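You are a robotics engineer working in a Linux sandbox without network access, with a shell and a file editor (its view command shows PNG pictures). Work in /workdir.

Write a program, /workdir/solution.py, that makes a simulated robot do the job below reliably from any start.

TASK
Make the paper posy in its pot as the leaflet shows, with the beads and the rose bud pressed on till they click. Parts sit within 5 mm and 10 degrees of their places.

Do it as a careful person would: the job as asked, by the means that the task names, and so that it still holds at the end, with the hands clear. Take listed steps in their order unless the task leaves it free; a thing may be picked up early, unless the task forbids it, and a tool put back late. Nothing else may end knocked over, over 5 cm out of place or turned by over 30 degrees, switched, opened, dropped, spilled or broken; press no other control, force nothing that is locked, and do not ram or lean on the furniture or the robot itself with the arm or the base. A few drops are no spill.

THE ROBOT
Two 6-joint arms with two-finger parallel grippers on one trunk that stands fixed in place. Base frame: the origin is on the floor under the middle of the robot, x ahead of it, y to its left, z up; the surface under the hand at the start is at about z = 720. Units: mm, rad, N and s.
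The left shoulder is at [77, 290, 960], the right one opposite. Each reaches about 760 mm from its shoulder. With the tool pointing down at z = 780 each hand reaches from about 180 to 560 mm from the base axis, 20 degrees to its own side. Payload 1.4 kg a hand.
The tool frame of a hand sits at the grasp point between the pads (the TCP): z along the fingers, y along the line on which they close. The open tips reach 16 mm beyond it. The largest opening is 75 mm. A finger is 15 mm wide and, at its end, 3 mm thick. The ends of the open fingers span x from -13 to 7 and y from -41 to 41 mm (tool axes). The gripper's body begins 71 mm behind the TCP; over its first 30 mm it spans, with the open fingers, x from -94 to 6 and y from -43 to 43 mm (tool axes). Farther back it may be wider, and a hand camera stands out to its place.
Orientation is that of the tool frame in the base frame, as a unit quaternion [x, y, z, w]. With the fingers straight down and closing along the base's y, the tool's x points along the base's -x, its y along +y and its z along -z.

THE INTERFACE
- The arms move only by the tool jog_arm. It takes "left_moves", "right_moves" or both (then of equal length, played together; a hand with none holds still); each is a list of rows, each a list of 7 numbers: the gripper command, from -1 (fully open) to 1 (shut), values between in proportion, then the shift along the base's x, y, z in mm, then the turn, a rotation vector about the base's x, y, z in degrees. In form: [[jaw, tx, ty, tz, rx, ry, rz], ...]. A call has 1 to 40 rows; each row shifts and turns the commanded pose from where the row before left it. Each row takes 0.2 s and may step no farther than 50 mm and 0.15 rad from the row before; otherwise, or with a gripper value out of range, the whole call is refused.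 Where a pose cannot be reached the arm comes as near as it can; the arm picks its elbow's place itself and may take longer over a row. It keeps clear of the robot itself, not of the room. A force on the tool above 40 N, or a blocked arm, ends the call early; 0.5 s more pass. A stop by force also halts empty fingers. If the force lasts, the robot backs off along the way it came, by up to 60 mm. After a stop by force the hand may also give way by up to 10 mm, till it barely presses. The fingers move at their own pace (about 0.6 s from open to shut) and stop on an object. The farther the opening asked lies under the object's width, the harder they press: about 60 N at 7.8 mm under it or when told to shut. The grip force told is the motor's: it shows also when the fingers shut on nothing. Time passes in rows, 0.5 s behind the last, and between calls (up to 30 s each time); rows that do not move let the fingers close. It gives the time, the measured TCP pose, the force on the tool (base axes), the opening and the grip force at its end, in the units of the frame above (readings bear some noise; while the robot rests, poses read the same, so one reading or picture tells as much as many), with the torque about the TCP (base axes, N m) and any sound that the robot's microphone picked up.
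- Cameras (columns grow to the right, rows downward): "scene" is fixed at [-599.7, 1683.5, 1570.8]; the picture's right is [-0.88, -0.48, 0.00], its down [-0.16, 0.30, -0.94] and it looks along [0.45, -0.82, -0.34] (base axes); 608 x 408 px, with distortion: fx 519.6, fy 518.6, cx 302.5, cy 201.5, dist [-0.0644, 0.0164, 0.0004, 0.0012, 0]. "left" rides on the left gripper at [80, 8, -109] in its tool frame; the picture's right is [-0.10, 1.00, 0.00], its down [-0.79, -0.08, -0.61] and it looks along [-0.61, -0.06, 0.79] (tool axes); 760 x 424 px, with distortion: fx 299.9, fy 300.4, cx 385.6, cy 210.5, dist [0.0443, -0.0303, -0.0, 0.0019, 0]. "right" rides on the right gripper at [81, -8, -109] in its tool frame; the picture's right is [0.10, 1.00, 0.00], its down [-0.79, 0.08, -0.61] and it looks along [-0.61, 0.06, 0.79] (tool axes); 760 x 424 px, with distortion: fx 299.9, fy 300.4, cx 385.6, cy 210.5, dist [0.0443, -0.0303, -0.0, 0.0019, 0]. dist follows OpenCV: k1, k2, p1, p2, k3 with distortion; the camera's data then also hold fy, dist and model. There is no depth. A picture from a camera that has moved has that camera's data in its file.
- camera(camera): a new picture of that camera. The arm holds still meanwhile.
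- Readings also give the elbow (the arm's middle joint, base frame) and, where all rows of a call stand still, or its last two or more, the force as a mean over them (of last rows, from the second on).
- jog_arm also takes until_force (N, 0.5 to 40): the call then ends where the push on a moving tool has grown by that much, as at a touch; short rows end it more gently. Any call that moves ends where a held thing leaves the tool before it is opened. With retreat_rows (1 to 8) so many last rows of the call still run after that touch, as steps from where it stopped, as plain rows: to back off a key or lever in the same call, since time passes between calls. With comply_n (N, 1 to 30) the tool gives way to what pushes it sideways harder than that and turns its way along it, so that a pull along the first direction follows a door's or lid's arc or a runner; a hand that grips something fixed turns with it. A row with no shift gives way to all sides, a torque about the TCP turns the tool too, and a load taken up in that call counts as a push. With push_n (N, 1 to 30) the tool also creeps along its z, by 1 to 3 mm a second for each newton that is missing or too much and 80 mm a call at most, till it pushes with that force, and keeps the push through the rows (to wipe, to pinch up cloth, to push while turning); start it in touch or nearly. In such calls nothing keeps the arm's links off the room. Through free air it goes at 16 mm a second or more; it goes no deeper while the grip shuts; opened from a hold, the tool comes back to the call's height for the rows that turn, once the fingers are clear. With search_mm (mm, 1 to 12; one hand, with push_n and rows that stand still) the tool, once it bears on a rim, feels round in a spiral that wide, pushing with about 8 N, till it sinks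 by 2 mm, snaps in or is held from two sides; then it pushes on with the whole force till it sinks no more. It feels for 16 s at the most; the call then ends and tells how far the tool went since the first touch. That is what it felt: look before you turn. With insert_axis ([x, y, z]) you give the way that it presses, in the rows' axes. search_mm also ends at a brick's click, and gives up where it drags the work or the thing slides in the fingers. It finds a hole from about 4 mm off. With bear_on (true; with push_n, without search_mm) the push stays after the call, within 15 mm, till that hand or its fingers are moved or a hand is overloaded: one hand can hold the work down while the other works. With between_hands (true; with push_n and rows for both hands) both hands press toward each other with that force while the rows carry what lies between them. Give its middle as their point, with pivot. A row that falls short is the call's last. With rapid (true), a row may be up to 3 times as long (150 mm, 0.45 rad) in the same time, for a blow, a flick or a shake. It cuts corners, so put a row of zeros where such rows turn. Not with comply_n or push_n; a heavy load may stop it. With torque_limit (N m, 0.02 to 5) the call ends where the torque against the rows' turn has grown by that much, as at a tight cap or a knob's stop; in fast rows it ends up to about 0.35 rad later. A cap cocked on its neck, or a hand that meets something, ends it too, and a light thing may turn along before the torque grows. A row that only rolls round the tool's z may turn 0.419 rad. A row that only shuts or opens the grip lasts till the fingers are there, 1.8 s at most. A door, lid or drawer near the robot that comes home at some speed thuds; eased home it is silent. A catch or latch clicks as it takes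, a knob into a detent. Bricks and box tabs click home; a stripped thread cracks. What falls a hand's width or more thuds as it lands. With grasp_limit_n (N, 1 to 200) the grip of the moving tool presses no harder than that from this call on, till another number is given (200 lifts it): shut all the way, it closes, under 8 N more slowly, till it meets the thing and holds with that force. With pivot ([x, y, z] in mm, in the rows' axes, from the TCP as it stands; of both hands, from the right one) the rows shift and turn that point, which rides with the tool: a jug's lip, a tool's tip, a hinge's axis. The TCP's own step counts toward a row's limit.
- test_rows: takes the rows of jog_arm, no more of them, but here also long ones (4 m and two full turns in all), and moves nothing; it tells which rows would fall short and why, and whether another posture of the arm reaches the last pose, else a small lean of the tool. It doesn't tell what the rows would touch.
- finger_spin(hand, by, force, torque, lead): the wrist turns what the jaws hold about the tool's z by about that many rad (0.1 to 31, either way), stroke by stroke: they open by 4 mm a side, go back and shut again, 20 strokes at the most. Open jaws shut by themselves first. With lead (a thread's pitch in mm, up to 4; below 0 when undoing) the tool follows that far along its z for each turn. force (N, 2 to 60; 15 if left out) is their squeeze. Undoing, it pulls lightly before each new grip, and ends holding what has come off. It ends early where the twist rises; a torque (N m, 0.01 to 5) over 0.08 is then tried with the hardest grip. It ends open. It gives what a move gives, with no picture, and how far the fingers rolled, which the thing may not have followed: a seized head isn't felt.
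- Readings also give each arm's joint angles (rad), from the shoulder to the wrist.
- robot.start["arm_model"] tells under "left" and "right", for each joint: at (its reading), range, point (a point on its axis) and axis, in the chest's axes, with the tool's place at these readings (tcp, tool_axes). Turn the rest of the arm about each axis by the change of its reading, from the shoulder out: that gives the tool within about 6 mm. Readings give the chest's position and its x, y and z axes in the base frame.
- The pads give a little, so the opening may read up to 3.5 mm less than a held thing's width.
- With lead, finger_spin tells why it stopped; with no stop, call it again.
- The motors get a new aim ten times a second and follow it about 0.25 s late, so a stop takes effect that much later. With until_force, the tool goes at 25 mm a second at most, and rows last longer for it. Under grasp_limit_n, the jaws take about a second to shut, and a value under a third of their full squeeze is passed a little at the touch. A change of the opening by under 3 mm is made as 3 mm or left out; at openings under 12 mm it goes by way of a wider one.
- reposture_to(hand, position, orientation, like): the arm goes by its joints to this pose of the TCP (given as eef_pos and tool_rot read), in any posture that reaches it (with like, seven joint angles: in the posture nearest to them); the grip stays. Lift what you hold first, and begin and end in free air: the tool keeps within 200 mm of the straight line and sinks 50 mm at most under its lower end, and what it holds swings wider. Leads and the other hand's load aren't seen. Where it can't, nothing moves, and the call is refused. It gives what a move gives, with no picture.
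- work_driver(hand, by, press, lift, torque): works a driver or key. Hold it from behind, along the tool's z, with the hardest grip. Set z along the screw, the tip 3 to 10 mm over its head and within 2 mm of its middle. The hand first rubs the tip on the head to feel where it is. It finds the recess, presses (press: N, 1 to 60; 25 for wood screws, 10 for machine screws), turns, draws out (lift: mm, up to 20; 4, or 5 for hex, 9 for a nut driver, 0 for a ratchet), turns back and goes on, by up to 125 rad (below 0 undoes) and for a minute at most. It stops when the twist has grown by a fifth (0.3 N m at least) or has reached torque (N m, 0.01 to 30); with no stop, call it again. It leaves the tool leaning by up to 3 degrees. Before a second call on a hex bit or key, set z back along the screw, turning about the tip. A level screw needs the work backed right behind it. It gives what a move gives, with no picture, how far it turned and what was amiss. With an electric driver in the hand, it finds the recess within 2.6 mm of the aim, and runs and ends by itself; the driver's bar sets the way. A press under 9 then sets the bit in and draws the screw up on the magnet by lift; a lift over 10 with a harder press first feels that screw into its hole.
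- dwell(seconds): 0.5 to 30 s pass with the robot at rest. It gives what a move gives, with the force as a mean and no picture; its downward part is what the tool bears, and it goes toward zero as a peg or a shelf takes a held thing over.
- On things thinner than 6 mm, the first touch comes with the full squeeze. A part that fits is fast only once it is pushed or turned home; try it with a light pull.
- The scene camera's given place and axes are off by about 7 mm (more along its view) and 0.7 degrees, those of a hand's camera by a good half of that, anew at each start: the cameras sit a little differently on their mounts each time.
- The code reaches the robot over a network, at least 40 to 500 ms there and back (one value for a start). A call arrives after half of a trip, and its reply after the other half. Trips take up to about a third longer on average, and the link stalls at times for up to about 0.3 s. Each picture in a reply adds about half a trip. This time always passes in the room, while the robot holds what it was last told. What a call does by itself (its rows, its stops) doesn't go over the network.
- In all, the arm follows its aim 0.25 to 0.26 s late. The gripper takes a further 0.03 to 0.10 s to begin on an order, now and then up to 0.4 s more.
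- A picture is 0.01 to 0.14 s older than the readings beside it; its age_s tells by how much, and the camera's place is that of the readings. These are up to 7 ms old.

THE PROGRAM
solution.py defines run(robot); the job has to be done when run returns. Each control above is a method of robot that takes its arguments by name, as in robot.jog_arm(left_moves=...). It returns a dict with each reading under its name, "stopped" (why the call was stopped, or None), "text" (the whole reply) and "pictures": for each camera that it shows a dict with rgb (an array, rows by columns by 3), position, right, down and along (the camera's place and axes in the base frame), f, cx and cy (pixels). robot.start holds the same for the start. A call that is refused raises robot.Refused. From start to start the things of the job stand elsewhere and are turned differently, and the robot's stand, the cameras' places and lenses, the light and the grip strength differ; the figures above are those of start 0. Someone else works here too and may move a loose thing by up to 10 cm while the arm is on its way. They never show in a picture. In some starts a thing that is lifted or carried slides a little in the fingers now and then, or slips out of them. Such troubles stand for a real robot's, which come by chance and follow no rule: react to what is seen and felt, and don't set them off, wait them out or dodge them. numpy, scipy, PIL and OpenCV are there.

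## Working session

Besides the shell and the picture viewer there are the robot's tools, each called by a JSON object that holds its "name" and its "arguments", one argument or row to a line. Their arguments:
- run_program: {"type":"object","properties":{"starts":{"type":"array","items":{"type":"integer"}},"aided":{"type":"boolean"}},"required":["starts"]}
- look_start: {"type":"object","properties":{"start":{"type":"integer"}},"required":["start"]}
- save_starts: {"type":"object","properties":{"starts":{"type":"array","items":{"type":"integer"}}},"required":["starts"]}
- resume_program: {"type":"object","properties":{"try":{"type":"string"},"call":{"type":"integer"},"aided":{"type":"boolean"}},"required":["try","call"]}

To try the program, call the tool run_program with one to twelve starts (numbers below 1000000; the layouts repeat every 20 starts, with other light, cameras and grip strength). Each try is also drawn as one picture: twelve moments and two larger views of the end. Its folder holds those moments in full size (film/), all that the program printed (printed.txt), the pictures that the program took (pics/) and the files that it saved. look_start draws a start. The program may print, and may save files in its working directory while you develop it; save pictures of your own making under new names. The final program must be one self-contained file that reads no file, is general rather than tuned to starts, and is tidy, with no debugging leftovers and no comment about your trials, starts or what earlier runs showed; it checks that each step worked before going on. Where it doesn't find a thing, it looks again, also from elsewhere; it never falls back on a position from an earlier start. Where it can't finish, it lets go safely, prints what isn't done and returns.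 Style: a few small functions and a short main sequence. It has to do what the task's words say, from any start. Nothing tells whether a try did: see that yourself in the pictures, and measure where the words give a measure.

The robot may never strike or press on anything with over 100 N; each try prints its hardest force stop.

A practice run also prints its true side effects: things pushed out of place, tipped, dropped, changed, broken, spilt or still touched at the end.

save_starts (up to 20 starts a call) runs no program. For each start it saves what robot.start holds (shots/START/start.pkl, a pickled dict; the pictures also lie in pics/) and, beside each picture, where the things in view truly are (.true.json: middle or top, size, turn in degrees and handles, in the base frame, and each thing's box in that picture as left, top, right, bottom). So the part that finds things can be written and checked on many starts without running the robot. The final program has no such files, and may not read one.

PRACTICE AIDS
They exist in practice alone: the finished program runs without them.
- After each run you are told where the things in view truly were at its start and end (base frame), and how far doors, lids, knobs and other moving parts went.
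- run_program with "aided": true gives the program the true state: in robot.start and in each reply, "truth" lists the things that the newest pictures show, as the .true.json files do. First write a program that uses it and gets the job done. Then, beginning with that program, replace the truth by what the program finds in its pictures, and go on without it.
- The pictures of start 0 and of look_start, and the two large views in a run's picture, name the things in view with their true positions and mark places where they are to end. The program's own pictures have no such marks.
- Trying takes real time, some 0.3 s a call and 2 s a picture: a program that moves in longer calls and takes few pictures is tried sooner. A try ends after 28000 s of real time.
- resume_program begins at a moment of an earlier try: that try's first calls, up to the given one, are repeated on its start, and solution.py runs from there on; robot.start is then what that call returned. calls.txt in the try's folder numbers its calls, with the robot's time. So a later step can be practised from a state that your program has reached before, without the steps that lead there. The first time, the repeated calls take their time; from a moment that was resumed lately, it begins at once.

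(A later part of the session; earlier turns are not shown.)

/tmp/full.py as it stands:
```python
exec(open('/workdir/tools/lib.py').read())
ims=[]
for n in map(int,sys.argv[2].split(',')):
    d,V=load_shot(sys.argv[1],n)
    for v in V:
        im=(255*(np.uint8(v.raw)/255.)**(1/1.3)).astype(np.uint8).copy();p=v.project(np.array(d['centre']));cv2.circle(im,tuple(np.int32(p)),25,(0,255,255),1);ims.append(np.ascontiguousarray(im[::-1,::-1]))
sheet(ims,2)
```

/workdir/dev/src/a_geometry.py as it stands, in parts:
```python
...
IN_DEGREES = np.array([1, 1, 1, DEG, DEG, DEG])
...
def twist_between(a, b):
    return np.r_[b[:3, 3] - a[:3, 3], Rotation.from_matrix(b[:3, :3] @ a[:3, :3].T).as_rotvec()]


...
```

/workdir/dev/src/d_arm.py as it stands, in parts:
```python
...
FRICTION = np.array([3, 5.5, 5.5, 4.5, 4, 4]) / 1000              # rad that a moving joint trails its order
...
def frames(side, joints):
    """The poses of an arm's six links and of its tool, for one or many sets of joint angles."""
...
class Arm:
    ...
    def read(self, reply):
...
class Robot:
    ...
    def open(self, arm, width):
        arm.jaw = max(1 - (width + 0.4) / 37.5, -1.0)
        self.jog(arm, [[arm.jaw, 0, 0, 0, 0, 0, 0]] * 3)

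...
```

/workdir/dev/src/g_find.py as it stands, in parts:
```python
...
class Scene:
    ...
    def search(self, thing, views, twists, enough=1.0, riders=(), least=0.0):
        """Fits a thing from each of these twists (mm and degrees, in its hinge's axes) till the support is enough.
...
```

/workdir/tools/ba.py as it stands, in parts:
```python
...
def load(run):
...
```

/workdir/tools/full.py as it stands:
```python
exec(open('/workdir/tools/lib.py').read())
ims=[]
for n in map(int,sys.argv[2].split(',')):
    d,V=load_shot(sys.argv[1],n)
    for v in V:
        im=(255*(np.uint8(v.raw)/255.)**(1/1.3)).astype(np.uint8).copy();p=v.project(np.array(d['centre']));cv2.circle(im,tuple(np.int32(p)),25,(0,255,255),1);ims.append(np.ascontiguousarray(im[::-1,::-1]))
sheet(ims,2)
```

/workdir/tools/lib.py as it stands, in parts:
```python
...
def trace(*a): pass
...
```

```bash
cd /workdir; cp -r dev/src dev/saved/src_028; for s in 45 47 21 23 26 28 30 31; do echo "== $s"; grep -h "TROUBLE\|Trouble\|HIDDEN\|again\|HEARD" runs/028_start$s/log.txt | grep -v "snap" | cut -c1-150 | head -24; done
```

```text
== 45
[125]1375 TROUBLE the bead doesn't go in
[143]1587 TROUBLE the bead doesn't go in
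[161]1803 TROUBLE the bead doesn't go in
[180]2022 TROUBLE the right arm can't reach that far
[202]2295 TROUBLE the bead doesn't go in
2301 TROUBLE there is no way to move the bead
[219]2527 TROUBLE the bead doesn't go in
2533 TROUBLE there is no way to move the bead
[235]2727 TROUBLE the bead has turned in the fingers
    raise Trouble(f"the {things[0].name} isn't done after {TRIES} tries")
<run_path>.Trouble: the bead isn't done after 12 tries
== 47
1027   HEARD stopped in row 6 (left hand): the held thing left the tool; the commanded pose is now the measured one ['stopped in row 6 (left hand): th
1027 TROUBLE the left arm was stopped: stopped in row 6 (left hand): the held thing left the tool; the commanded pose is now the measured one
[99]1076 TROUBLE the pot isn't where it should be
1129   HEARD None ['right hand out of reach, approached as far as the arm can: row 1 (row 1: joint 4 at its end (1 is at the shoulder); short by 9.0 m
    raise Trouble(f"the {thing.name} isn't to be found")
<run_path>.Trouble: the pot isn't to be found
== 21
== 23
1310 seen stem 0.13 [-0.12 -0.06 -0.03  0.01 -0.03 -0.  ] HIDDEN
[116]1316 close stem 0.09 [-0.1  -0.07 -0.04  0.02 -0.02 -0.  ] HIDDEN
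[131]1463 TROUBLE the large cup isn't where it should be
== 26
[16] 258 TROUBLE the pot isn't where it should be
[69] 762 close stem 0.0 [ 0.  0.  0.  0. -0.  0.] HIDDEN
== 28
[57] 690 TROUBLE the stem doesn't go in
[117]1259 TROUBLE the left arm can't reach that far
== 30
[21] 313 TROUBLE the pot isn't where it should be
 369   HEARD stopped in row 8 (right hand): the force on the tool passed its limit at 40 N (the readings are from after the stop); the commanded pose 
 369 TROUBLE the right arm was stopped: stopped in row 8 (right hand): the force on the tool passed its limit at 40 N (the readings are from after the
 371   HEARD None ['stops so far: 1, the hardest at 40 N']
 373   HEARD stopped in row 6 (right hand): the force on the tool passed its limit at 40 N (the readings are from after the stop); the commanded pose 
 383   HEARD stopped in row 40 (right hand): the arm was blocked; the commanded pose is now the measured one ['stops so far: 3, the hardest at 40 N', 
 383 TROUBLE the right arm was stopped: stopped in row 40 (right hand): the arm was blocked; the commanded pose is now the measured one
 385   HEARD stopped in row 5 (right hand): the arm was blocked; the commanded pose is now the measured one ['stops so far: 4, the hardest at 40 N', '
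 389   HEARD stopped in row 15 (right hand): the arm was blocked; the commanded pose is now the measured one ['stops so far: 5, the hardest at 40 N', 
 389 TROUBLE the right arm was stopped: stopped in row 15 (right hand): the arm was blocked; the commanded pose is now the measured one
 391   HEARD None ['stops so far: 5, the hardest at 40 N']
 393   HEARD None ['stops so far: 5, the hardest at 40 N']
 395   HEARD None ['stops so far: 5, the hardest at 40 N']
[25] 405   HEARD stopped in row 15 (right hand): the arm was blocked; the commanded pose is now the measured one ['stops so far: 6, the hardest at 40 
 405 TROUBLE the right arm was stopped: stopped in row 15 (right hand): the arm was blocked; the commanded pose is now the measured one
 406   HEARD None ['stops so far: 6, the hardest at 40 N']
 409   HEARD None ['stops so far: 6, the hardest at 40 N']
 410   HEARD None ['stops so far: 6, the hardest at 40 N']
 412   HEARD None ['stops so far: 6, the hardest at 40 N']
[26] 416   HEARD None ['stops so far: 6, the hardest at 40 N']
 419   HEARD None ['stops so far: 6, the hardest at 40 N']
 420   HEARD None ['stops so far: 6, the hardest at 40 N']
 422   HEARD None ['stops so far: 6, the hardest at 40 N']
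 423   HEARD None ['stops so far: 6, the hardest at 40 N']
== 31
[94]1016 TROUBLE the bead has turned in the fingers
[96]1033 TROUBLE the bead has turned in the fingers
```

```bash
cd /workdir; awk '$0 ~ /^(\[[0-9]+\])? *1[01][0-9][0-9] /' runs/028_start45/log.txt | tail -32 | cut -c1-190; echo; awk '$0 ~ /^(\[[0-9]+\])? *(10[0-9][0-9]|1[12][0-9][0-9]|99[0-9]) /' runs/028_start47/log.txt | cut -c1-230
```

```text
1052   advanced [-0.98  0.15 -4.78] [-0.8 -0.4 -0.6]
1052 fed [0.42 0.57 0.52 0.13] [-0.71 -0.27 -4.62] lean 0.34 pot [388.67 -97.33 716.56] side [-0.86 -0.05  0.27] in hand [-1.38  0.21  0.92  0.03 -2.05 -0.02]
[99]1054 press 3 3.31 [0.2 1.4 4.1] 1.34 [-0.76  0.76  1.39] 0
1056 press 6 6.76 [-3.8 -1.9  5.5] 0.87 [-0.56  0.56  0.89] 0
1057 press 9 7.82 [-3.9 -2.4  6.5] 0.42 [-0.26  0.45  0.48] 0
1058   HEARD None ['heard: snap']
1058 press 12 11.57 [-5.8 -2.4  9.9] -0.53 [ 0.32  0.43 -0.35] 1
1063 released [0.44 0.64 0.54 0.44] [-0.33 -0.07 -7.98] lean 1.03 pot [388.4  -97.75 716.96] side [-2.85 -2.27 -1.84] in hand 
[100]1065 ##### checkpoint call 558 real 1174 cpu 112
1065 ===== move bead right 9.91 [ 428.12 -339.69]
1105 seen bead 0.73 [ 0.71  0.75  0.24 -0.03  0.01 -1.35] 
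[101]1111 close bead 0.65 [-0.16  0.28  0.34  0.01 -0.    0.76] 
[102]1119 gripped 0.6 13.2 [ 0.11  0.46 -0.86]
1122 lifted 13.2
1122 lifted bead 0.45 [ 0.48 -2.01  0.39 -0.69 -0.17 -0.13] 
[103]1129 carried bead 0.6 [0.1  0.04 0.   0.34 0.47 0.12] 
[104]1140 set down bead 0.67 [-8.57  9.23  0.11 -0.01  0.   -0.62] 
[105]1140 ===== fit bead right 14.12 tilt 20.0 drop 1.0
1145 seen bead 0.78 [ 1.54 -0.45  0.5  -0.01  0.   -0.75] 
[106]1148 close bead 0.73 [-0.95  0.11  0.33  0.01 -0.    0.45] 
[107]1156 gripped 0.81 14.7 [-0.88 -0.87 -1.05]
1159 lifted 14.7
1159 lifted bead 0.77 [-0.12  0.26  0.27  0.09  0.18  0.01] 
[108]1174 above [0.44 0.51 0.54 0.54] [ 1.58 -0.66 23.68] lean 1.55 pot [387.46 -97.29 716.91] side [-0.38 -0.56  0.15] in hand [ 0.07  0.51  0.24 -0.11 -1.55  0.13]
[109]1179 near [0.43 0.53 0.51 0.58] [-0.24  0.43  5.78] lean 3.02 pot [387.7  -97.54 717.  ] side [-0.69 -0.25 -0.12] in hand [-0.15  0.44  0.13 -0.04 -4.56  0.05]
[110]1184   hover 0.34
1186   advanced [0.2  1.26 0.94] [6.7 0.9 3.4]
1187   advanced [0.76 1.46 0.42] [-0.1 -0.7  2.4]
1191   rubbed [-0.11  0.83  0.02] [-2.6 -0.2  1.8]
1193   advanced [0.67 2.33 0.45] [4.  0.7 2.7]
1197   rubbed [ 0.55  1.37 -0.1 ] [-2.7 -1.8  1.7]
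1198   advanced [0.43 1.91 0.62] [ 3.2 -0.3  2.5]

[91] 992 above [0.48 0.44 0.58 0.7 ] [-0.91 -0.6  24.21] lean 1.56 pot [379.91 -83.7  716.2 ] side [ 0.67 -1.11  0.19] in hand [-0.31  0.33  0.99 -0.13 -1.16  0.26]
[92] 997 near [0.48 0.48 0.52 0.63] [-0.78  0.02  3.86] lean 1.9 pot [380.09 -83.89 716.28] side [ 0.37 -0.82  0.12] in hand [-0.1   0.39  0.82 -0.33  0.66  0.12]
[93]1000   hover 0.21
1002   advanced [ 0.23 -0.21 -2.12] [3.1 0.1 0.5]
1003   advanced [-0.62  0.34 -3.67] [2.7 1.  0.2]
1003 fed [0.47 0.52 0.5  0.6 ] [-0.56 -0.08 -3.39] lean 0.56 pot [379.71 -84.03 716.41] side [ 0.76 -0.7  -0.  ] in hand [ 0.15  0.51  0.5  -0.37  1.49  0.13]
[94]1006 press 3 5.6 [5.9 0.7 3.8] 1.26 [-0.78 -0.31  1.67] 0
1007 press 6 7.53 [ 3.  -1.7  6.7] 0.7 [-1.57 -0.6   1.33] 0
1008 press 9 10.48 [ 2.4 -3.8  9.8] 0.32 [-1.47 -0.39  0.92] 0
1009   HEARD None ['heard: snap']
1009 press 12 14.72 [ 6.5 -2.  13.1] -0.82 [-2.5  -0.3   0.11] 1
1014 released [0.47 0.5  0.58 0.69] [-0.2  -0.18 -8.57] lean 1.25 pot [379.8  -83.68 716.21] side [ 0.62 -1.12 -0.11] in hand 
[95]1016 ##### checkpoint call 555 real 1171 cpu 119
1016 ===== fit bead left 10.0 tilt 28.0 drop 1.0
1027   HEARD stopped in row 6 (left hand): the held thing left the tool; the commanded pose is now the measured one ['stopped in row 6 (left hand): the held thing left the tool; the commanded pose is now the measured one']
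1027 TROUBLE the left arm was stopped: stopped in row 6 (left hand): the held thing left the tool; the commanded pose is now the measured one
1033 ===== fit bead left 10.0 tilt 28.0 drop 1.0
1041 seen bead 0.24 [-2.39  1.38 -0.23  0.02 -0.    1.16] 
[96]1049 close bead 0.27 [ 0.54  0.27 -0.23 -0.01  0.   -0.87] 
[97]1056 gripped 0.7 12.9 [-0.12  0.66  0.63]
1059 lifted 12.9
1059 lifted bead 0.66 [-0.15 -0.06  0.34 -0.16  0.68  0.02] 
[98]1076 above [0.09 0.03 0.12 0.44] [ 1.1  -3.36 19.8 ] lean 1.44 pot [378.16 -82.33 716.48] side [-0.03 -0.22  0.3 ] in hand [ 0.43 -0.02 -0.96 -0.1   2.61  0.01]
[99]1076 TROUBLE the pot isn't where it should be
1098 pot [378. -79.] 0.09
1108 pot [379. -74.] 0.1
1121 pot [379. -74.] 0.1
1129   HEARD None ['right hand out of reach, approached as far as the arm can: row 1 (row 1: joint 4 at its end (1 is at the shoulder); short by 9.0 mm and 0.0 rad)']
1135 pot [379. -74.] 0.1
1148 pot [382. -73.] 0.09
1162 pot [384. -72.] 0.09
1182 pot [384. -72.] 0.1
1196 pot [386. -68.] 0.1
1210 pot [386. -68.] 0.1
1224 pot [386. -68.] 0.1
1224 Traceback (most recent call last):
1224 ===== move bead left 16.61 [316.65  43.33]
1247 carried bead 0.39 [ 0.23  0.26 -0.03 -0.02  0.03 -0.01] 
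[100]1260 set down bead 0.38 [ 1.07 -0.87  0.01 -0.02  0.   -1.44] 
[101]1267 real time 1562.28 cpu 182.28 MB 363
```

```bash
cd /workdir; awk '$0 ~ /^(\[[0-9]+\])? *3[0-9][0-9] /' runs/028_start30/log.txt | cut -c1-420
```

```text
[19] 304 set down bead 0.66 [-0.44  0.39  0.28  0.    0.    0.4 ] 
[20] 305 ##### checkpoint call 140 real 313 cpu 33
 305 ===== move pot right 15.45 [ 383.24 -100.6 ]
 313 seen pot 0.06 [-0.13 -0.43 -0.03  0.    0.    0.2 ] 
[21] 313 TROUBLE the pot isn't where it should be
 331 pot [ 604. -434.] 0.34
[22] 331 ===== move pot right 15.47 [ 383.24 -100.6 ]
 343 seen pot 0.42 [ 5.66  0.95 -2.06 -0.   -0.   -0.02] 
[23] 355 close pot 0.47 [ 3.56 -0.64  2.08  0.    0.    0.11] 
[24] 367 gripped 1.25 10.8 [2.96 1.02 0.73]
 369   HEARD stopped in row 8 (right hand): the force on the tool passed its limit at 40 N (the readings are from after the stop); the commanded pose is now the measured one ['stops so far: 1, the hardest at 40 N', 'stopped in row 8 (right hand): the force on the tool passed its limit at 40 N (the readings are from after the stop); the commanded pose is now the measured one']
 369 TROUBLE the right arm was stopped: stopped in row 8 (right hand): the force on the tool passed its limit at 40 N (the readings are from after the stop); the commanded pose is now the measured one
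 371   HEARD None ['stops so far: 1, the hardest at 40 N']
 373   HEARD stopped in row 6 (right hand): the force on the tool passed its limit at 40 N (the readings are from after the stop); the commanded pose is now the measured one ['stops so far: 2, the hardest at 40 N', 'stopped in row 6 (right hand): the force on the tool passed its limit at 40 N (the readings are from after the stop); the commanded pose is now the measured one']
 373 ===== move pot right 18.72 [ 383.24 -100.6 ]
 383   HEARD stopped in row 40 (right hand): the arm was blocked; the commanded pose is now the measured one ['stops so far: 3, the hardest at 40 N', 'stopped in row 40 (right hand): the arm was blocked; the commanded pose is now the measured one']
 383 TROUBLE the right arm was stopped: stopped in row 40 (right hand): the arm was blocked; the commanded pose is now the measured one
 385   HEARD stopped in row 5 (right hand): the arm was blocked; the commanded pose is now the measured one ['stops so far: 4, the hardest at 40 N', 'stopped in row 5 (right hand): the arm was blocked; the commanded pose is now the measured one']
 385 ===== move pot right 18.72 [ 383.24 -100.6 ]
 389   HEARD stopped in row 15 (right hand): the arm was blocked; the commanded pose is now the measured one ['stops so far: 5, the hardest at 40 N', 'stopped in row 15 (right hand): the arm was blocked; the commanded pose is now the measured one']
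 389 TROUBLE the right arm was stopped: stopped in row 15 (right hand): the arm was blocked; the commanded pose is now the measured one
 391   HEARD None ['stops so far: 5, the hardest at 40 N']
 393   HEARD None ['stops so far: 5, the hardest at 40 N']
 393 ===== move pot right 18.72 [ 383.24 -100.6 ]
 395   HEARD None ['stops so far: 5, the hardest at 40 N']
 395 carried pot 0.32 [-3.91 -2.52  0.97 -2.38  3.47  1.31] 
```

```bash
cd /workdir; export OMP_NUM_THREADS=1 OPENBLAS_NUM_THREADS=1; python tools/show.py 028_start45 103,105,107,108,110 22 260 1 6; cp view/a.png view/b.png; python tools/show.py 028_start47 95,96,97,99 45 330 1 3; sed -n '/1014 released/,/1041 seen/p' runs/028_start47/log.txt | cut -c1-80; tail -5 runs/028_start47/printed.txt
```

```text
1014 released [0.47 0.5  0.58 0.69] [-0.2  -0.18 -8.57] lean 1.25 pot [379.8  -8
[95]1016 ##### checkpoint call 555 real 1171 cpu 119
1016 ===== fit bead left 10.0 tilt 28.0 drop 1.0
1027   HEARD stopped in row 6 (left hand): the held thing left the tool; the com
1027 TROUBLE the left arm was stopped: stopped in row 6 (left hand): the held th
1033 ===== fit bead left 10.0 tilt 28.0 drop 1.0
1041 seen bead 0.24 [-2.39  1.38 -0.23  0.02 -0.    1.16] 
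Not in place: leaf, leaf, leaf, stem, stem, stem, star flower, star flower, star flower, bead, bead, bead, stem, calyx, large cup, middle cup, small cup, bud.
```

View /workdir/view/b.png

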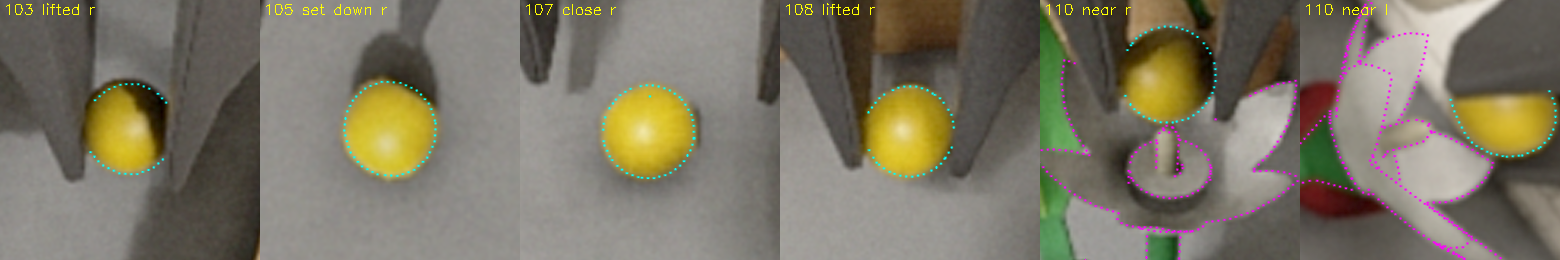

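View /workdir/view/a.png

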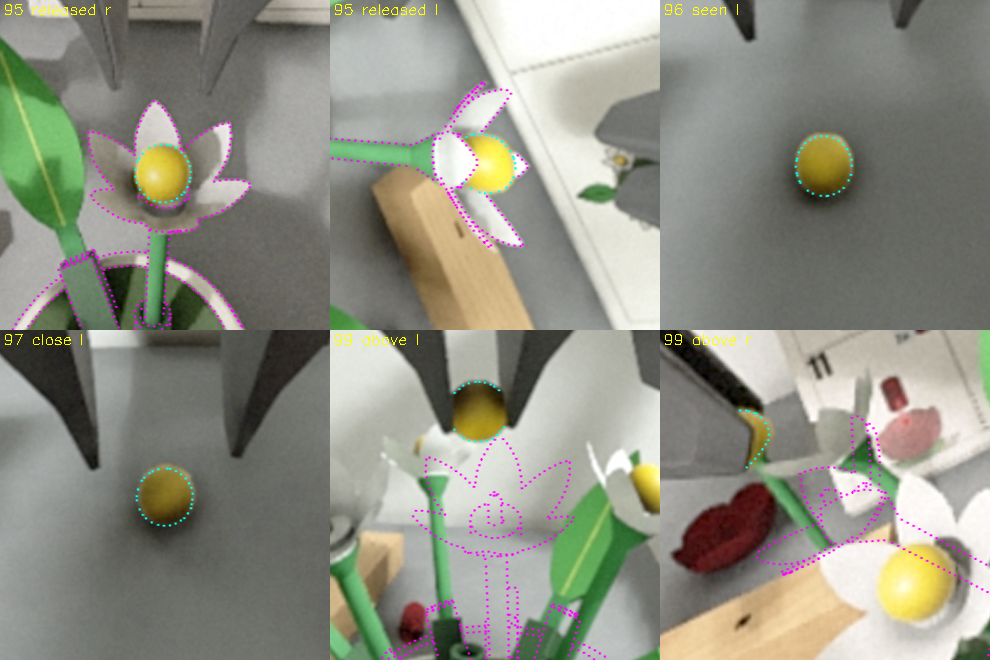

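```bash
cd /workdir; export OMP_NUM_THREADS=1 OPENBLAS_NUM_THREADS=1
python tools/show.py 028_start45 101,102,103,104,105,106,107,108,109 14 250 0 5; cp view/a.png view/b.png; python tools/full.py 028_start30 22,23,24
```

```text
(no output)
```

View /workdir/view/b.png

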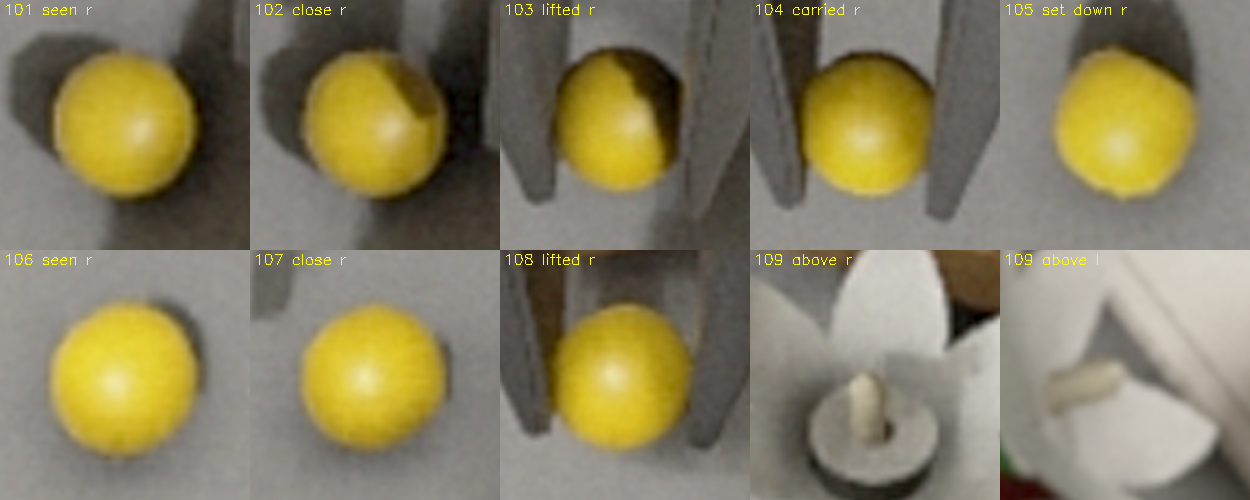

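View /workdir/view/a.png

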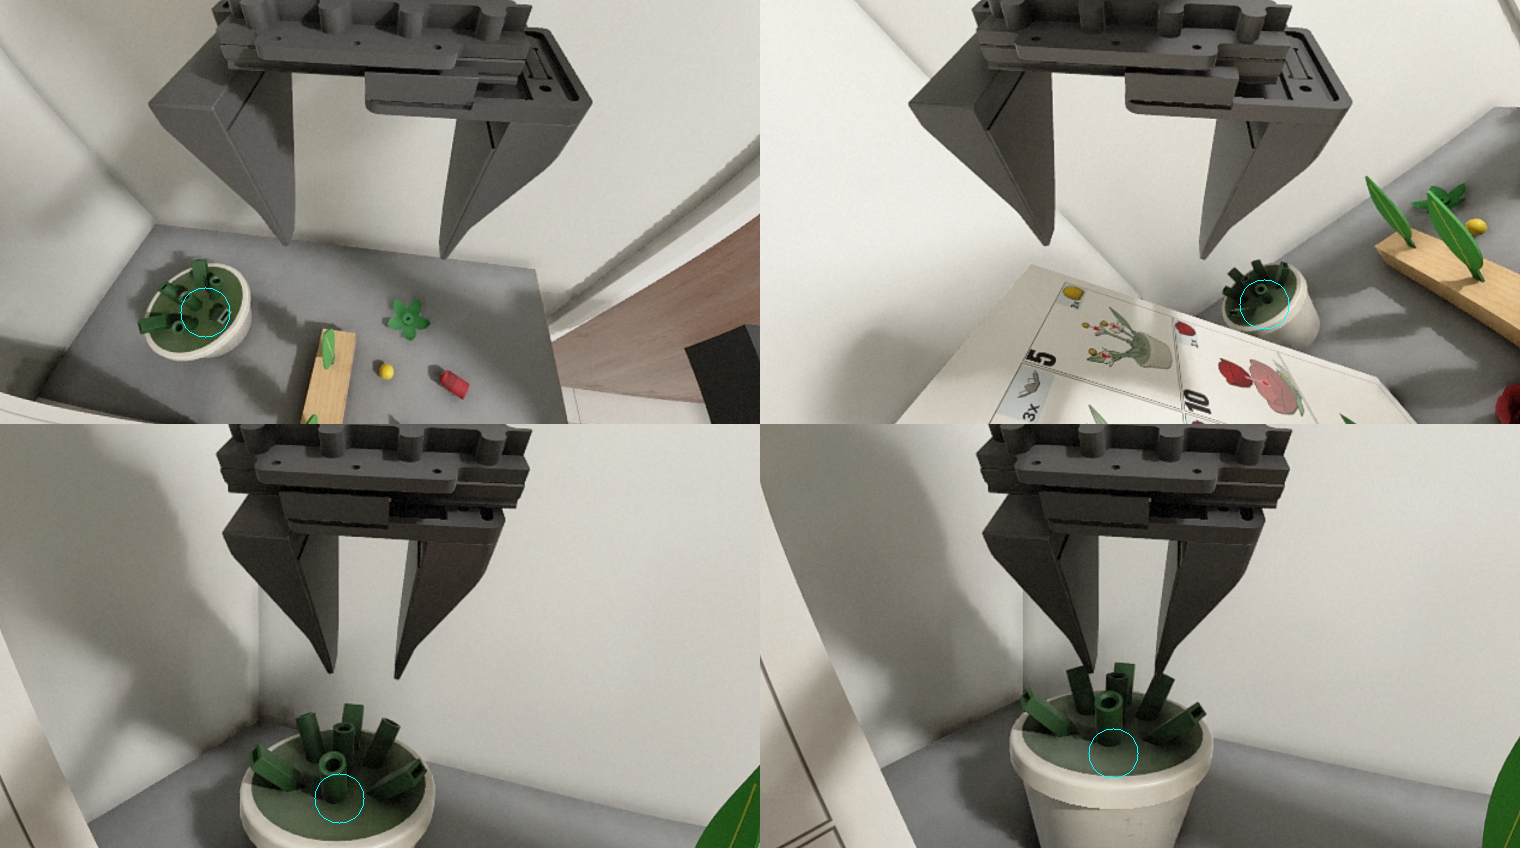

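```bash
cd /workdir; export OMP_NUM_THREADS=1 OPENBLAS_NUM_THREADS=1; cat tools/tr.py; python tools/tr.py 028_start30 335 412 | cut -c1-230; grep -n "blocked" runs/028_start30/log.txt | cut -c150-600 | head -5; ls runs/028_start30 runs/028_start30/film
```

```text
# tr.py run t0 t1
exec(open('/workdir/tools/lib.py').read())
for r in pickle.load(open(f'/workdir/runs/{sys.argv[1]}/trace.pkl','rb')):
    if float(sys.argv[2])<r['t']<float(sys.argv[3]):
        side=1 if r['arm']=='right' else -1;a,b=frames(side,np.array([r['goal'],r['joints']]))[:,-1]
        I=lambda v:np.round(v*1000).astype(int)
        print('%.1f'%r['t'],r['arm'][0],'mm',twist_between(a,b)[:3].round(1),'err',I(r['joints']-r['goal']),'o-m',I(r['order']-r['motors']),'F',r['force'].round(0),'w',r['opening'],'q',r['motors'])
343.2 r mm [-3.   1.1 -3.4] err [ 1  0 11  4 -2  0] o-m [ -3   4 -15   0  -2  -3] F [-8.  1. -2.] w 29.9 q [-0.06  1.1   0.7   0.95  2.28  1.11]
346.4 r mm [ 2.3 -0.6  4.5] err [-1 -5 -6 -2 -2 -6] o-m [ 3  9  2 -1  5  9] F [-0.  0.  0.] w 29.9 q [-0.06  1.15  0.7   0.88  2.28  1.11]
347.8 r mm [ -6.7   0.7 -11. ] err [  0   1  37 -12  -2  -5] o-m [  3   7 -29  17   6  12] F [ 2. -0. -1.] w 29.9 q [-0.06  1.16  0.74  0.87  2.28  1.11]
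349.3 r mm [ 3.1 -0.3  8.9] err [  0 -13  -7   1  -1  -1] o-m [  5  13 -16  12   7  11] F [-4. -0. -0.] w 29.9 q [-0.06  1.15  0.7   0.88  2.28  1.12]
350.6 r mm [-1.3  0.7 -4.1] err [ 1  2 10 -4  1  9] o-m [  2  12 -20  11   5   2] F [-11.  -1.  -0.] w 29.9 q [-0.05  1.16  0.71  0.87  2.28  1.13]
351.8 r mm [ 0.8 -0.5  9.6] err [ -1  -3 -32  32   1   3] o-m [ -1   7   7 -17   0  -4] F [-7.  0. -1.] w 29.9 q [-0.06  1.16  0.67  0.91  2.28  1.12]
353.1 r mm [-0.8 -0.2 -9.9] err [-1 22 -7 -5 -1 -5] o-m [ 2 -7 10 -7  0  2] F [9. 1. 0.] w 29.9 q [-0.06  1.18  0.7   0.87  2.28  1.11]
354.5 r mm [-2.2  0.5 -2.3] err [ 0 -3 14 -2 -2  4] o-m [ 4 -4 -7  0  6  3] F [-11.  -0.  -0.] w 29.9 q [-0.06  1.15  0.72  0.88  2.28  1.12]
355.6 r mm [-0.1 -0.1  0. ] err [  1  -6  14 -11   3  -3] o-m [  3  10 -24  11   3   1] F [-7. -0.  0.] w 29.9 q [-0.05  1.15  0.72  0.87  2.28  1.11]
357.9 r mm [ 2.5 -0.2  3.9] err [ 1 -4 -5 -4  3 -5] o-m [-2  7 -5 -3 -2  3] F [-4. -0. -0.] w 29.9 q [-0.06  1.19  0.68  0.86  2.28  1.11]
359.1 r mm [-2.8  1.  -4.2] err [ 1  1 11  0 -2  2] o-m [ -3   4 -10   1   1   6] F [-14.  -1.  -1.] w 29.9 q [-0.06  1.19  0.69  0.86  2.28  1.12]
360.4 r mm [ 2.4 -1.2  4.1] err [ -2   0 -13   2   1  -5] o-m [-1 -4 -1 -2  6  5] F [ 9.  1. -0.] w 29.9 q [-0.06  1.19  0.67  0.86  2.28  1.11]
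361.6 r mm [ 1.8 -0.2  0.3] err [  0  -3   6 -12   0   3] o-m [ 4  3 -3  6  1  6] F [ 1. -1. -0.] w 29.9 q [-0.06  1.19  0.69  0.85  2.28  1.12]
362.7 r mm [ 0.5  1.5 -1.6] err [  3  -2  10 -11  -1  -4] o-m [  1   8 -18  16   3   6] F [ 0. -0. -0.] w 29.9 q [-0.05  1.19  0.69  0.85  2.28  1.11]
363.9 r mm [0.8 0.6 0.7] err [  1   7 -17  12   0   7] o-m [-3  0  6 -4  6  3] F [ 2.  0. -2.] w 29.9 q [-0.06  1.2   0.66  0.87  2.28  1.12]
395.0 r mm [26.3 12.5 22.9] err [  6   2 -39 -76  31  -8] o-m [-10 -34  -3  10 -28  11] F [-2. -2. -8.] w 10.4 q [ 0.59  0.11  2.34 -0.3   1.61 -0.06]
409.2 r mm [18.7 11.3 16.8] err [  2   5 -37 -45   6 -11] o-m [  1 -45  -5 -19   0  13] F [ 0.  0. -8.] w 10.6 q [ 0.61  0.14  2.42 -0.42  1.64 -0.04]
N', 'stopped in row 40 (right hand): the arm was blocked; the commanded pose is now the measured one']

', 'stopped in row 5 (right hand): the arm was blocked; the commanded pose is now the measured one']
N', 'stopped in row 15 (right hand): the arm was blocked; the commanded pose is now the measured one']

runs/028_start30:
calls.txt
ckpt
film
film.png
log.txt
pics
printed.txt
shots
solution.py
survey.pkl
trace.pkl

runs/028_start30/film:
00_0s.png
01_64s.png
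02_131s.png
03_222s.png
04_349s.png
05_535s.png
06_740s.png
07_1021s.png
08_1259s.png
09_1551s.png
10_1811s.png
11_2167s.png
```

```bash
cd /workdir; export OMP_NUM_THREADS=1 OPENBLAS_NUM_THREADS=1; cat > /tmp/resid.py <<'E'
exec(open('/workdir/tools/lib.py').read())
for run in sys.argv[1:]:
  T=pickle.load(open(f'/workdir/runs/{run}/trace.pkl','rb'))
  for name,side in(('right',1),('left',-1)):
    R=[];last=None
    for r in T:
        if r['arm']!=name: continue
        if last is not None and abs(r['goal']-last).max()>0.3 and not r['push'].any():
            exp=r['order']-FRICTION*0.8*r['heading']
            a,b=frames(side,np.array([exp,r['motors']]))[:,-1]
            R.append([r['t'],*(twist_between(a,b)/IN_DEGREES)])
        last=r['goal']
    R=np.array(R)
    print(run,name,len(R),*[f"| t<{p[-1,0]:.0f} {p[:,1:].mean(0).round(1)}" for p in np.array_split(R,3)],'sd',R[:,1:].std(0).round(1))
E
python /tmp/resid.py 028_start30 028_start21 028_start47 027_start27 027_start22 028_start28
```

```text
028_start30 right 61 | t<331 [-0.4 -0.3 -0.2 -0.   0.2  0. ] | t<1259 [17.  11.9 28.6  1.4 -3.3 -0. ] | t<2159 [ 2.3  2.2  1.4 -0.1 -0.4 -0.2] sd [ 8.8  5.6 14.   2.6  2.5  1.5]
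028_start30 left 49 | t<782 [-0.3  0.7 -0.   0.1  0.1 -0.1] | t<1499 [-0.1  0.4  0.5  0.1  0.1 -0.1] | t<2167 [ 1.9  1.7 -1.1  0.2  0.   0.2] sd [1.4 1.  1.5 0.2 0.3 0.2]
028_start21 right 55 | t<438 [-0.4  0.3  0.2  0.   0.  -0.1] | t<1150 [-1.9 -1.8  0.8  0.  -0.1 -0.1] | t<1931 [-1.6 -2.1 -0.1  0.1  0.  -0.1] sd [1.2 1.3 1.  0.2 0.2 0.2]
028_start21 left 49 | t<644 [-0.8  0.1 -0.1  0.   0.1  0.2] | t<1295 [-1.  -0.5  0.5 -0.   0.1  0.2] | t<1938 [-0.5 -0.2  0.5  0.1  0.1  0.3] sd [0.7 0.7 1.3 0.2 0.2 0.2]
028_start47 right 51 | t<269 [-0.4  0.1  0.6  0.   0.1  0.1] | t<884 [ 0.6 -0.1  2.5 -0.1 -0.  -0.1] | t<1241 [-0.1 -0.7 -0.6  0.2 -0.1 -0. ] sd [1.7 1.1 3.4 0.4 0.5 0.3]
028_start47 left 37 | t<261 [ 0.1 -0.4 -0.3 -0.1  0.1 -0.1] | t<741 [ 0.2 -1.  -0.4  0.1  0.  -0. ] | t<1267 [ 1.4 -0.7  0.7  0.1 -0.  -0.1] sd [1.2 1.2 1.3 0.2 0.2 0.2]
027_start27 right 53 | t<216 [-0.4 -0.4  0.1 -0.   0.1  0. ] | t<848 [-0.4  0.8  0.8 -0.1  0.1 -0.1] | t<1487 [-2.2  2.   3.  -0.1 -0.  -0.1] sd [1.3 1.4 1.8 0.2 0.3 0.2]
027_start27 left 39 | t<317 [ 0.2  0.4 -0.3 -0.1  0.1 -0. ] | t<923 [ 2.  -0.1  0.  -0.   0.  -0.3] | t<1495 [ 2.6 -0.4  0.5 -0.1  0.1 -0.3] sd [1.3 0.7 1.  0.3 0.2 0.2]
027_start22 right 63 | t<492 [-0.2 -0.1  0.4  0.   0.  -0. ] | t<1371 [-0.2 -0.   0.9  0.1  0.   0.2] | t<2270 [ 1.2 -0.5  2.3  0.  -0.1 -0. ] sd [1.3 0.9 1.9 0.2 0.3 0.2]
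027_start22 left 62 | t<662 [-0.   0.4  0.2 -0.1  0.   0.1] | t<1481 [ 0.5  1.  -0.5 -0.1  0.  -0.1] | t<2276 [ 1.4  0.6 -1.3 -0.3 -0.2 -0.3] sd [1.1 0.8 1.4 0.2 0.3 0.3]
028_start28 right 53 | t<297 [-0.1  0.1  0.1 -0.  -0.  -0.1] | t<1186 [-0.5  0.4  2.4  0.   0.  -0.1] | t<1823 [-0.3  0.4  2.6  0.1  0.1 -0.1] sd [0.9 0.6 1.5 0.2 0.2 0.2]
028_start28 left 50 | t<449 [ 0.2 -0.2  1.  -0.1  0.   0. ] | t<1270 [-0.6 -1.8  3.2 -0.2 -0.1  0. ] | t<1830 [-1.2 -1.5  5.  -0.1 -0.1  0.2] sd [1.  1.  2.1 0.2 0.3 0.2]
```

```bash
cd /workdir
awk '$0 ~ /^(\[[0-9]+\])? *(6[0-9][0-9]|70[0-9]|71[0-9]) /' runs/028_start28/log.txt | cut -c1-170 | grep -v "hover\|advanced" | tail -32; echo; awk '$0 ~ /^(\[[0-9]+\])? *(12[2-7][0-9]) /' runs/028_start28/log.txt | cut -c1-170 | head -20; echo; grep -B8 -A8 "large cup isn't" runs/028_start23/log.txt | cut -c1-170
```

```text
 604   rubbed [-1.91 -1.19 -0.44] [ 3.  -1.1  2.4]
 609   rubbed [-2.19 -0.72 -0.52] [0.4 0.6 2. ]
 612 fed [0.43 0.68] [-4.04 -0.29 -0.06] lean 1.42 pot [386.97 -97.8  715.25] side [ 0.41 -0.76  1.44] in hand [-0.9   1.89  0.1  -1.24 -0.09 -0.73]
[51] 618 near [0.43 0.63] [1.66 0.3  3.41] lean 1.29 pot [387.27 -98.03 715.5 ] side [ 0.12 -0.46  1.17] in hand [-0.9   3.77  0.23 -2.56 -0.09 -0.45]
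 631   rubbed [-0.48  0.07 -0.47] [0.7 0.2 2.6]
 636   rubbed [-0.65  0.23 -0.57] [ 3.1 -0.8  1.9]
 639 fed [0.44 0.69] [-3.14  0.29 -0.1 ] lean 1.92 pot [387.15 -98.33 715.51] side [ 0.24 -0.32  1.18] in hand [-0.88  1.32  0.13 -0.83  0.03 -0.8 ]
[53] 644 near [0.43 0.65] [ 1.84 -0.86  2.76] lean 1.49 pot [386.94 -98.09 715.27] side [ 0.41 -0.54  1.34] in hand [-0.99  3.23  0.05 -2.16 -0.   -0.84]
 654   rubbed [-0.52  0.54 -0.3 ] [-0.9  1.   1.5]
 660   rubbed [-1.24  1.37 -0.55] [ 2.2 -0.5  3.7]
 662 fed [0.43 0.71] [-1.77  0.37 -0.2 ] lean 1.4 pot [385.57 -99.26 715.47] side [1.87 0.5  1.14] in hand [-0.79  1.72  0.13 -1.12 -0.01 -0.74]
[55] 668 near [0.43 0.6 ] [1.87 0.65 2.11] lean 1.8 pot [387.27 -97.99 715.52] side [ 0.14 -0.72  1.16] in hand [-0.92  4.16  0.14 -2.82 -0.01 -0.56]
 680   rubbed [ 0.28  0.41 -0.67] [ 2.  -0.5  2.4]
 685   rubbed [ 0.75  0.18 -0.67] [0.3 1.5 2.3]
 688 fed [0.43 0.7 ] [-1.85  0.38 -0.19] lean 1.76 pot [386.89 -98.35 715.34] side [ 0.64 -0.56  1.19] in hand [-0.91  1.68  0.1  -1.09 -0.01 -0.92]
[57] 690 TROUBLE the stem doesn't go in
 696 ===== fit stem left 18.72 tilt 1.09 drop 1.0
 698 pot pot 0.47 [-0.13  0.3  -0.11 -0.    0.   -0.08] 
[58] 704 above [0.44 0.65] [-1.93  0.02 21.14] lean 1.14 pot [387.   -98.13 715.23] side [-0.23 -0.24  1.49] in hand [-0.96  0.49  0.13 -0.11 -0.   -0.72]
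[59] 710 near [0.44 0.6 ] [ 1.23 -0.18  4.15] lean 1.13 pot [387.38 -98.47 715.61] side [-0.63  0.24  1.31] in hand [-1.2   1.92 -0.01 -1.25 -0.21 -1.27]

[113]1220 near [0.47 0.56 0.44 0.48] [-0.25  0.81  3.49] lean 2.24 pot [387.37 -98.3  716.52] side [-0.86 -1.3  -1.04] in hand [ 0.23  0.47 -0.67 -0.08 -2.95  0.01]
[114]1224   hover 0.47
1226   advanced [ 0.12 -0.42 -2.22] [1.6 0.2 1.4]
1227   advanced [-0.34 -0.57 -6.53] [ 0.5 -0.9  0.3]
1227 fed [0.47 0.56 0.42 0.29] [-0.41 -0.3  -6.67] lean 0.71 pot [387.28 -98.25 716.59] side [-0.91 -1.39 -0.85] in hand [ 0.36  0.54 -0.62 -0.1  -2.61  0.01]
[115]1229 press 3 8.19 [8.  1.5 6. ] 0.53 [-0.35  1.44  1.06] 0
1231 press 6 6.87 [ 1.2 -1.   6.9] -0.03 [-1.4   0.73  0.74] 0
1232 press 9 10.22 [ 1.9 -2.  10.1] -0.61 [-1.74  0.68  0.22] 0
1233 press 12 13.73 [ 4.1 -2.2 13. ] -1.29 [-2.46  1.23 -0.09] 0
1234   HEARD None ['heard: snap']
1234 press 15 17.34 [ 6.7 -3.1 15.7] -2.6 [-3.07  1.1  -1.32] 1
1239 released [0.47 0.54 0.48 0.43] [ 0.03 -0.16 -8.88] lean 0.58 pot [387.07 -98.31 716.56] side [-0.87 -1.25 -0.74] in hand 
[116]1241 ##### checkpoint call 721 real 1489 cpu 135
1241 ===== fit bead left 11.69 tilt 20.0 drop 1.0
1259 seen bead 0.68 [ 6.17 -2.84  0.52 -0.02  0.   -2.24] 
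[117]1259 TROUBLE the left arm can't reach that far
1265 ===== fit bead left 14.83 tilt 28.0 drop 1.0
1270 seen bead 0.73 [-7.02  3.02 -0.04 -0.01  0.   -1.54] 
[118]1273 close bead 0.52 [-0.13  0.17 -0.26  0.   -0.    0.11] 

[128]1437   hover 0.51
1438   advanced [ 1.27 -0.68 -4.83] [ 0.1 -0.3  0.1]
1438 fed [0.48 0.34 0.58] [ 0.4   0.26 -4.72] lean 0.58 pot [ 385.48 -102.45  718.81] side [ 0.99  1.54 -1.92] in hand [-0.3  -0.39  0.87  8.29  1.67 -1.64]
[129]1442 down [ 1.24 -0.12  0.41] [-0.8 -0.4 -0.8]
1446 released [0.47 0.3  0.54] [  0.07  -0.33 -27.22] lean 0.18 pot [ 385.62 -102.8   719.38] side [ 0.71  1.55 -2.35] in hand 
[130]1449 ##### checkpoint call 791 real 1771 cpu 161
1449 ===== fit large cup right 17.86 tilt 10.0 drop 2.0
1463 seen large cup 0.0 [-0.01  0.3   0.   -0.   -0.   -0.08] 
[131]1463 TROUBLE the large cup isn't where it should be
1476 large cup [ 425. -367.] 0.61
[132]1476 ===== fit large cup right 17.86 tilt 10.0 drop 2.0
1481 seen large cup 0.52 [-0.36  0.07  0.37 -0.01 -0.   -1.09] 
[133]1486 close large cup 0.52 [-0.65 -0.04 -0.02  0.    0.    0.49] 
[134]1496 gripped 0.73 45.2 [-0.43 -0.31  0.21]
1499 lifted 45.2
1499 lifted large cup 0.44 [ 1.13  0.48  0.23  0.52 -0.19 -0.98] 
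[135]1505 pot pot 0.43 [ 0.47  1.14 -0.12 -0.   -0.   -0.26] 
```

```bash
cd /workdir; export OMP_NUM_THREADS=1 OPENBLAS_NUM_THREADS=1; python tools/show.py 028_start28 52,53,56,59 28 330 1 4; awk '$0 ~ /^(\[[0-9]+\])? *(7[1-6][0-9]) /' runs/028_start28/log.txt | cut -c1-170 | grep -v "hover\|advanced" | head
```

```text
[59] 710 near [0.44 0.6 ] [ 1.23 -0.18  4.15] lean 1.13 pot [387.38 -98.47 715.61] side [-0.63  0.24  1.31] in hand [-1.2   1.92 -0.01 -1.25 -0.21 -1.27]
 721   rubbed [-0.83 -0.27 -0.21] [ 3.1 -0.9  3.7]
 726   rubbed [-0.95 -0.29 -0.27] [ 1.5 -1.3  2.9]
 729 fed [0.43 0.63] [-2.16 -0.35 -0.42] lean 0.98 pot [386.86 -98.65 715.49] side [0.06 0.09 1.46] in hand [-1.06  0.74  0.27 -0.4  -0.04 -1.18]
[61] 738 near [0.43 0.58] [ 0.25 -0.39  3.2 ] lean 0.49 pot [387.1  -98.38 715.72] side [-0.26  0.03  1.35] in hand [-1.08  1.16  0.14 -0.73 -0.1  -1.32]
 746 fed [0.43 0.59] [ 0.94 -0.42 -3.59] lean 0.31 pot [386.95 -98.35 715.46] side [-0.13 -0.14  1.47] in hand [-1.14  1.44  0.26 -0.9  -0.12 -1.45]
[63] 749 down [ 0.67 -0.07  1.9 ] [-0.4  0.5  0.8]
 753 released [0.42 0.65] [ -0.16  -0.4  -22.19] lean 2.19 pot [387.36 -98.23 715.43] side [-0.47 -0.39  1.52] in hand 
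[64] 755 ##### checkpoint call 448 real 890 cpu 87
 755 ===== fit stem left 17.16 tilt 20.0 drop 1.0
```

View /workdir/view/a.png

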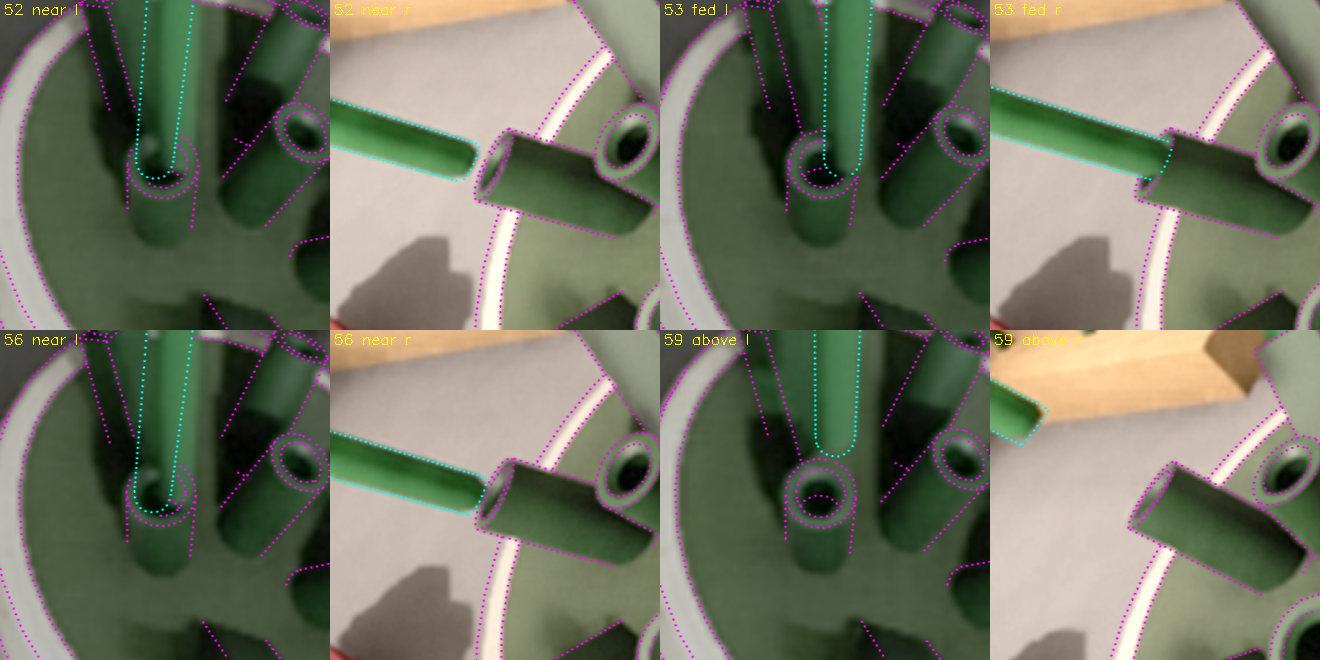

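```bash
cd /workdir; cat > /tmp/inhand.py <<'E'
import glob,re,numpy as np,collections
np.set_printoptions(precision=2,suppress=True,linewidth=200)
D=collections.defaultdict(list)
for f in sorted(glob.glob('/workdir/runs/02[78]_*/log.txt')):
    if 'start45' in f: continue
    name=None
    for l in open(f):
        l=re.sub(r'^\[\d+\]','',l).strip()
        m=re.search(r'===== (fit|bring home|put back|move) (.*?) (left|right)',l)
        if m: name=m.group(2)
        m=re.search(r' (above|near|fed) \[.*in hand \[(.*?)\]',l)
        if m: D[name,m.group(1)].append(list(map(float,m.group(2).split())))
for k in sorted(D):
    a=np.array(D[k]);print(k,len(a),'med',np.median(a,0),'mad',1.48*np.median(abs(a-np.median(a,0)),0),'max',abs(a).max(0).round(1))
E
python /tmp/inhand.py | grep -v "fed"
```

```text
('bead', 'above') 48 med [ 0.43  0.28 -0.27 -0.07  0.82  0.01] mad [0.49 0.12 0.75 0.11 1.44 0.11] max [ 3.3  0.6  5.7  0.3 24.2  0.4]
('bead', 'near') 45 med [ 0.34  0.32 -0.13 -0.07  1.09  0.03] mad [0.5  0.18 0.7  0.12 1.64 0.09] max [2.3 0.6 5.7 0.3 5.2 0.3]
('bud', 'above') 17 med [ 0.01  0.21  0.2   0.08  0.28 -0.05] mad [0.61 0.22 0.95 0.24 0.34 0.58] max [1.9 0.6 2.8 0.8 2.4 1.2]
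('bud', 'near') 18 med [0.13 0.3  0.62 0.   0.47 0.11] mad [0.96 0.36 0.75 0.13 0.52 0.44] max [2.2 0.7 4.2 0.5 2.4 0.8]
('calyx', 'above') 21 med [-0.63  0.2   0.93  1.02 -1.66  0.44] mad [1.41 0.37 1.24 1.95 3.71 1.23] max [ 2.9  1.7  5.7 10.9 13.1  3.1]
('calyx', 'near') 13 med [-0.85  0.38  1.2   0.28 -0.33  0.46] mad [0.68 0.19 0.75 0.77 0.58 0.68] max [1.9 1.6 3.4 8.3 8.3 2.1]
('large cup', 'above') 12 med [-0.02  0.36  0.46  0.46 -0.19  0.55] mad [0.74 0.27 0.64 0.92 0.43 1.58] max [2.7 1.3 1.8 4.  2.5 3.6]
('large cup', 'near') 12 med [-0.11  0.44  0.3   0.01 -0.23  0.96] mad [0.82 0.25 0.78 0.53 0.23 1.29] max [3.  1.3 1.7 3.8 1.7 4.3]
('leaf', 'above') 45 med [ 0.4   0.26  0.28  0.04 -0.11  0.1 ] mad [0.74 0.22 0.56 0.13 0.52 0.44] max [4.1 1.  3.  0.6 3.9 1.8]
('leaf', 'near') 56 med [0.3  0.12 0.19 0.1  0.01 0.33] mad [0.85 0.44 0.66 0.23 0.5  0.64] max [4.1 1.2 3.3 1.  3.9 2.1]
('middle cup', 'above') 12 med [-0.03  0.27  0.11  0.34 -0.47  0.39] mad [0.35 0.16 0.75 0.41 0.6  1.23] max [1.6 0.8 1.6 2.5 1.5 2.5]
('middle cup', 'near') 13 med [ 0.04  0.33  0.05 -0.1  -0.32 -0.27] mad [0.46 0.5  0.86 1.41 0.4  1.45] max [1.8 1.9 1.6 5.3 1.9 2.8]
('small cup', 'above') 12 med [ 0.01  0.49  0.27 -0.3   0.2   0.75] mad [0.53 0.44 0.44 0.47 0.61 2.39] max [1.8 1.3 3.2 3.2 1.  5.1]
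('small cup', 'near') 12 med [-0.06  0.35  0.23 -0.62  0.31  0.32] mad [0.34 0.24 0.55 1.43 0.64 2.14] max [1.7 1.5 3.2 3.4 2.1 5.7]
('star flower', 'above') 45 med [-0.17  0.3   0.46  0.09  0.1  -0.09] mad [0.43 0.15 0.8  0.4  0.49 0.27] max [1.8 1.5 2.1 5.2 1.5 2.4]
('star flower', 'near') 46 med [-0.01  0.28  0.28  0.15  0.17 -0.04] mad [0.55 0.13 0.85 0.34 0.52 0.3 ] max [1.6 1.5 1.9 5.5 1.4 2.4]
('stem', 'above') 60 med [-0.18  0.23 -0.42  0.05  0.06  0.17] mad [0.61 0.21 0.69 0.3  0.3  0.41] max [3.  1.  4.2 1.  2.  2. ]
('stem', 'near') 69 med [-0.24  0.24 -0.4   0.01  0.03  0.07] mad [0.75 0.24 0.67 0.38 0.28 0.49] max [3.8 4.2 3.8 2.8 2.3 1.9]
```

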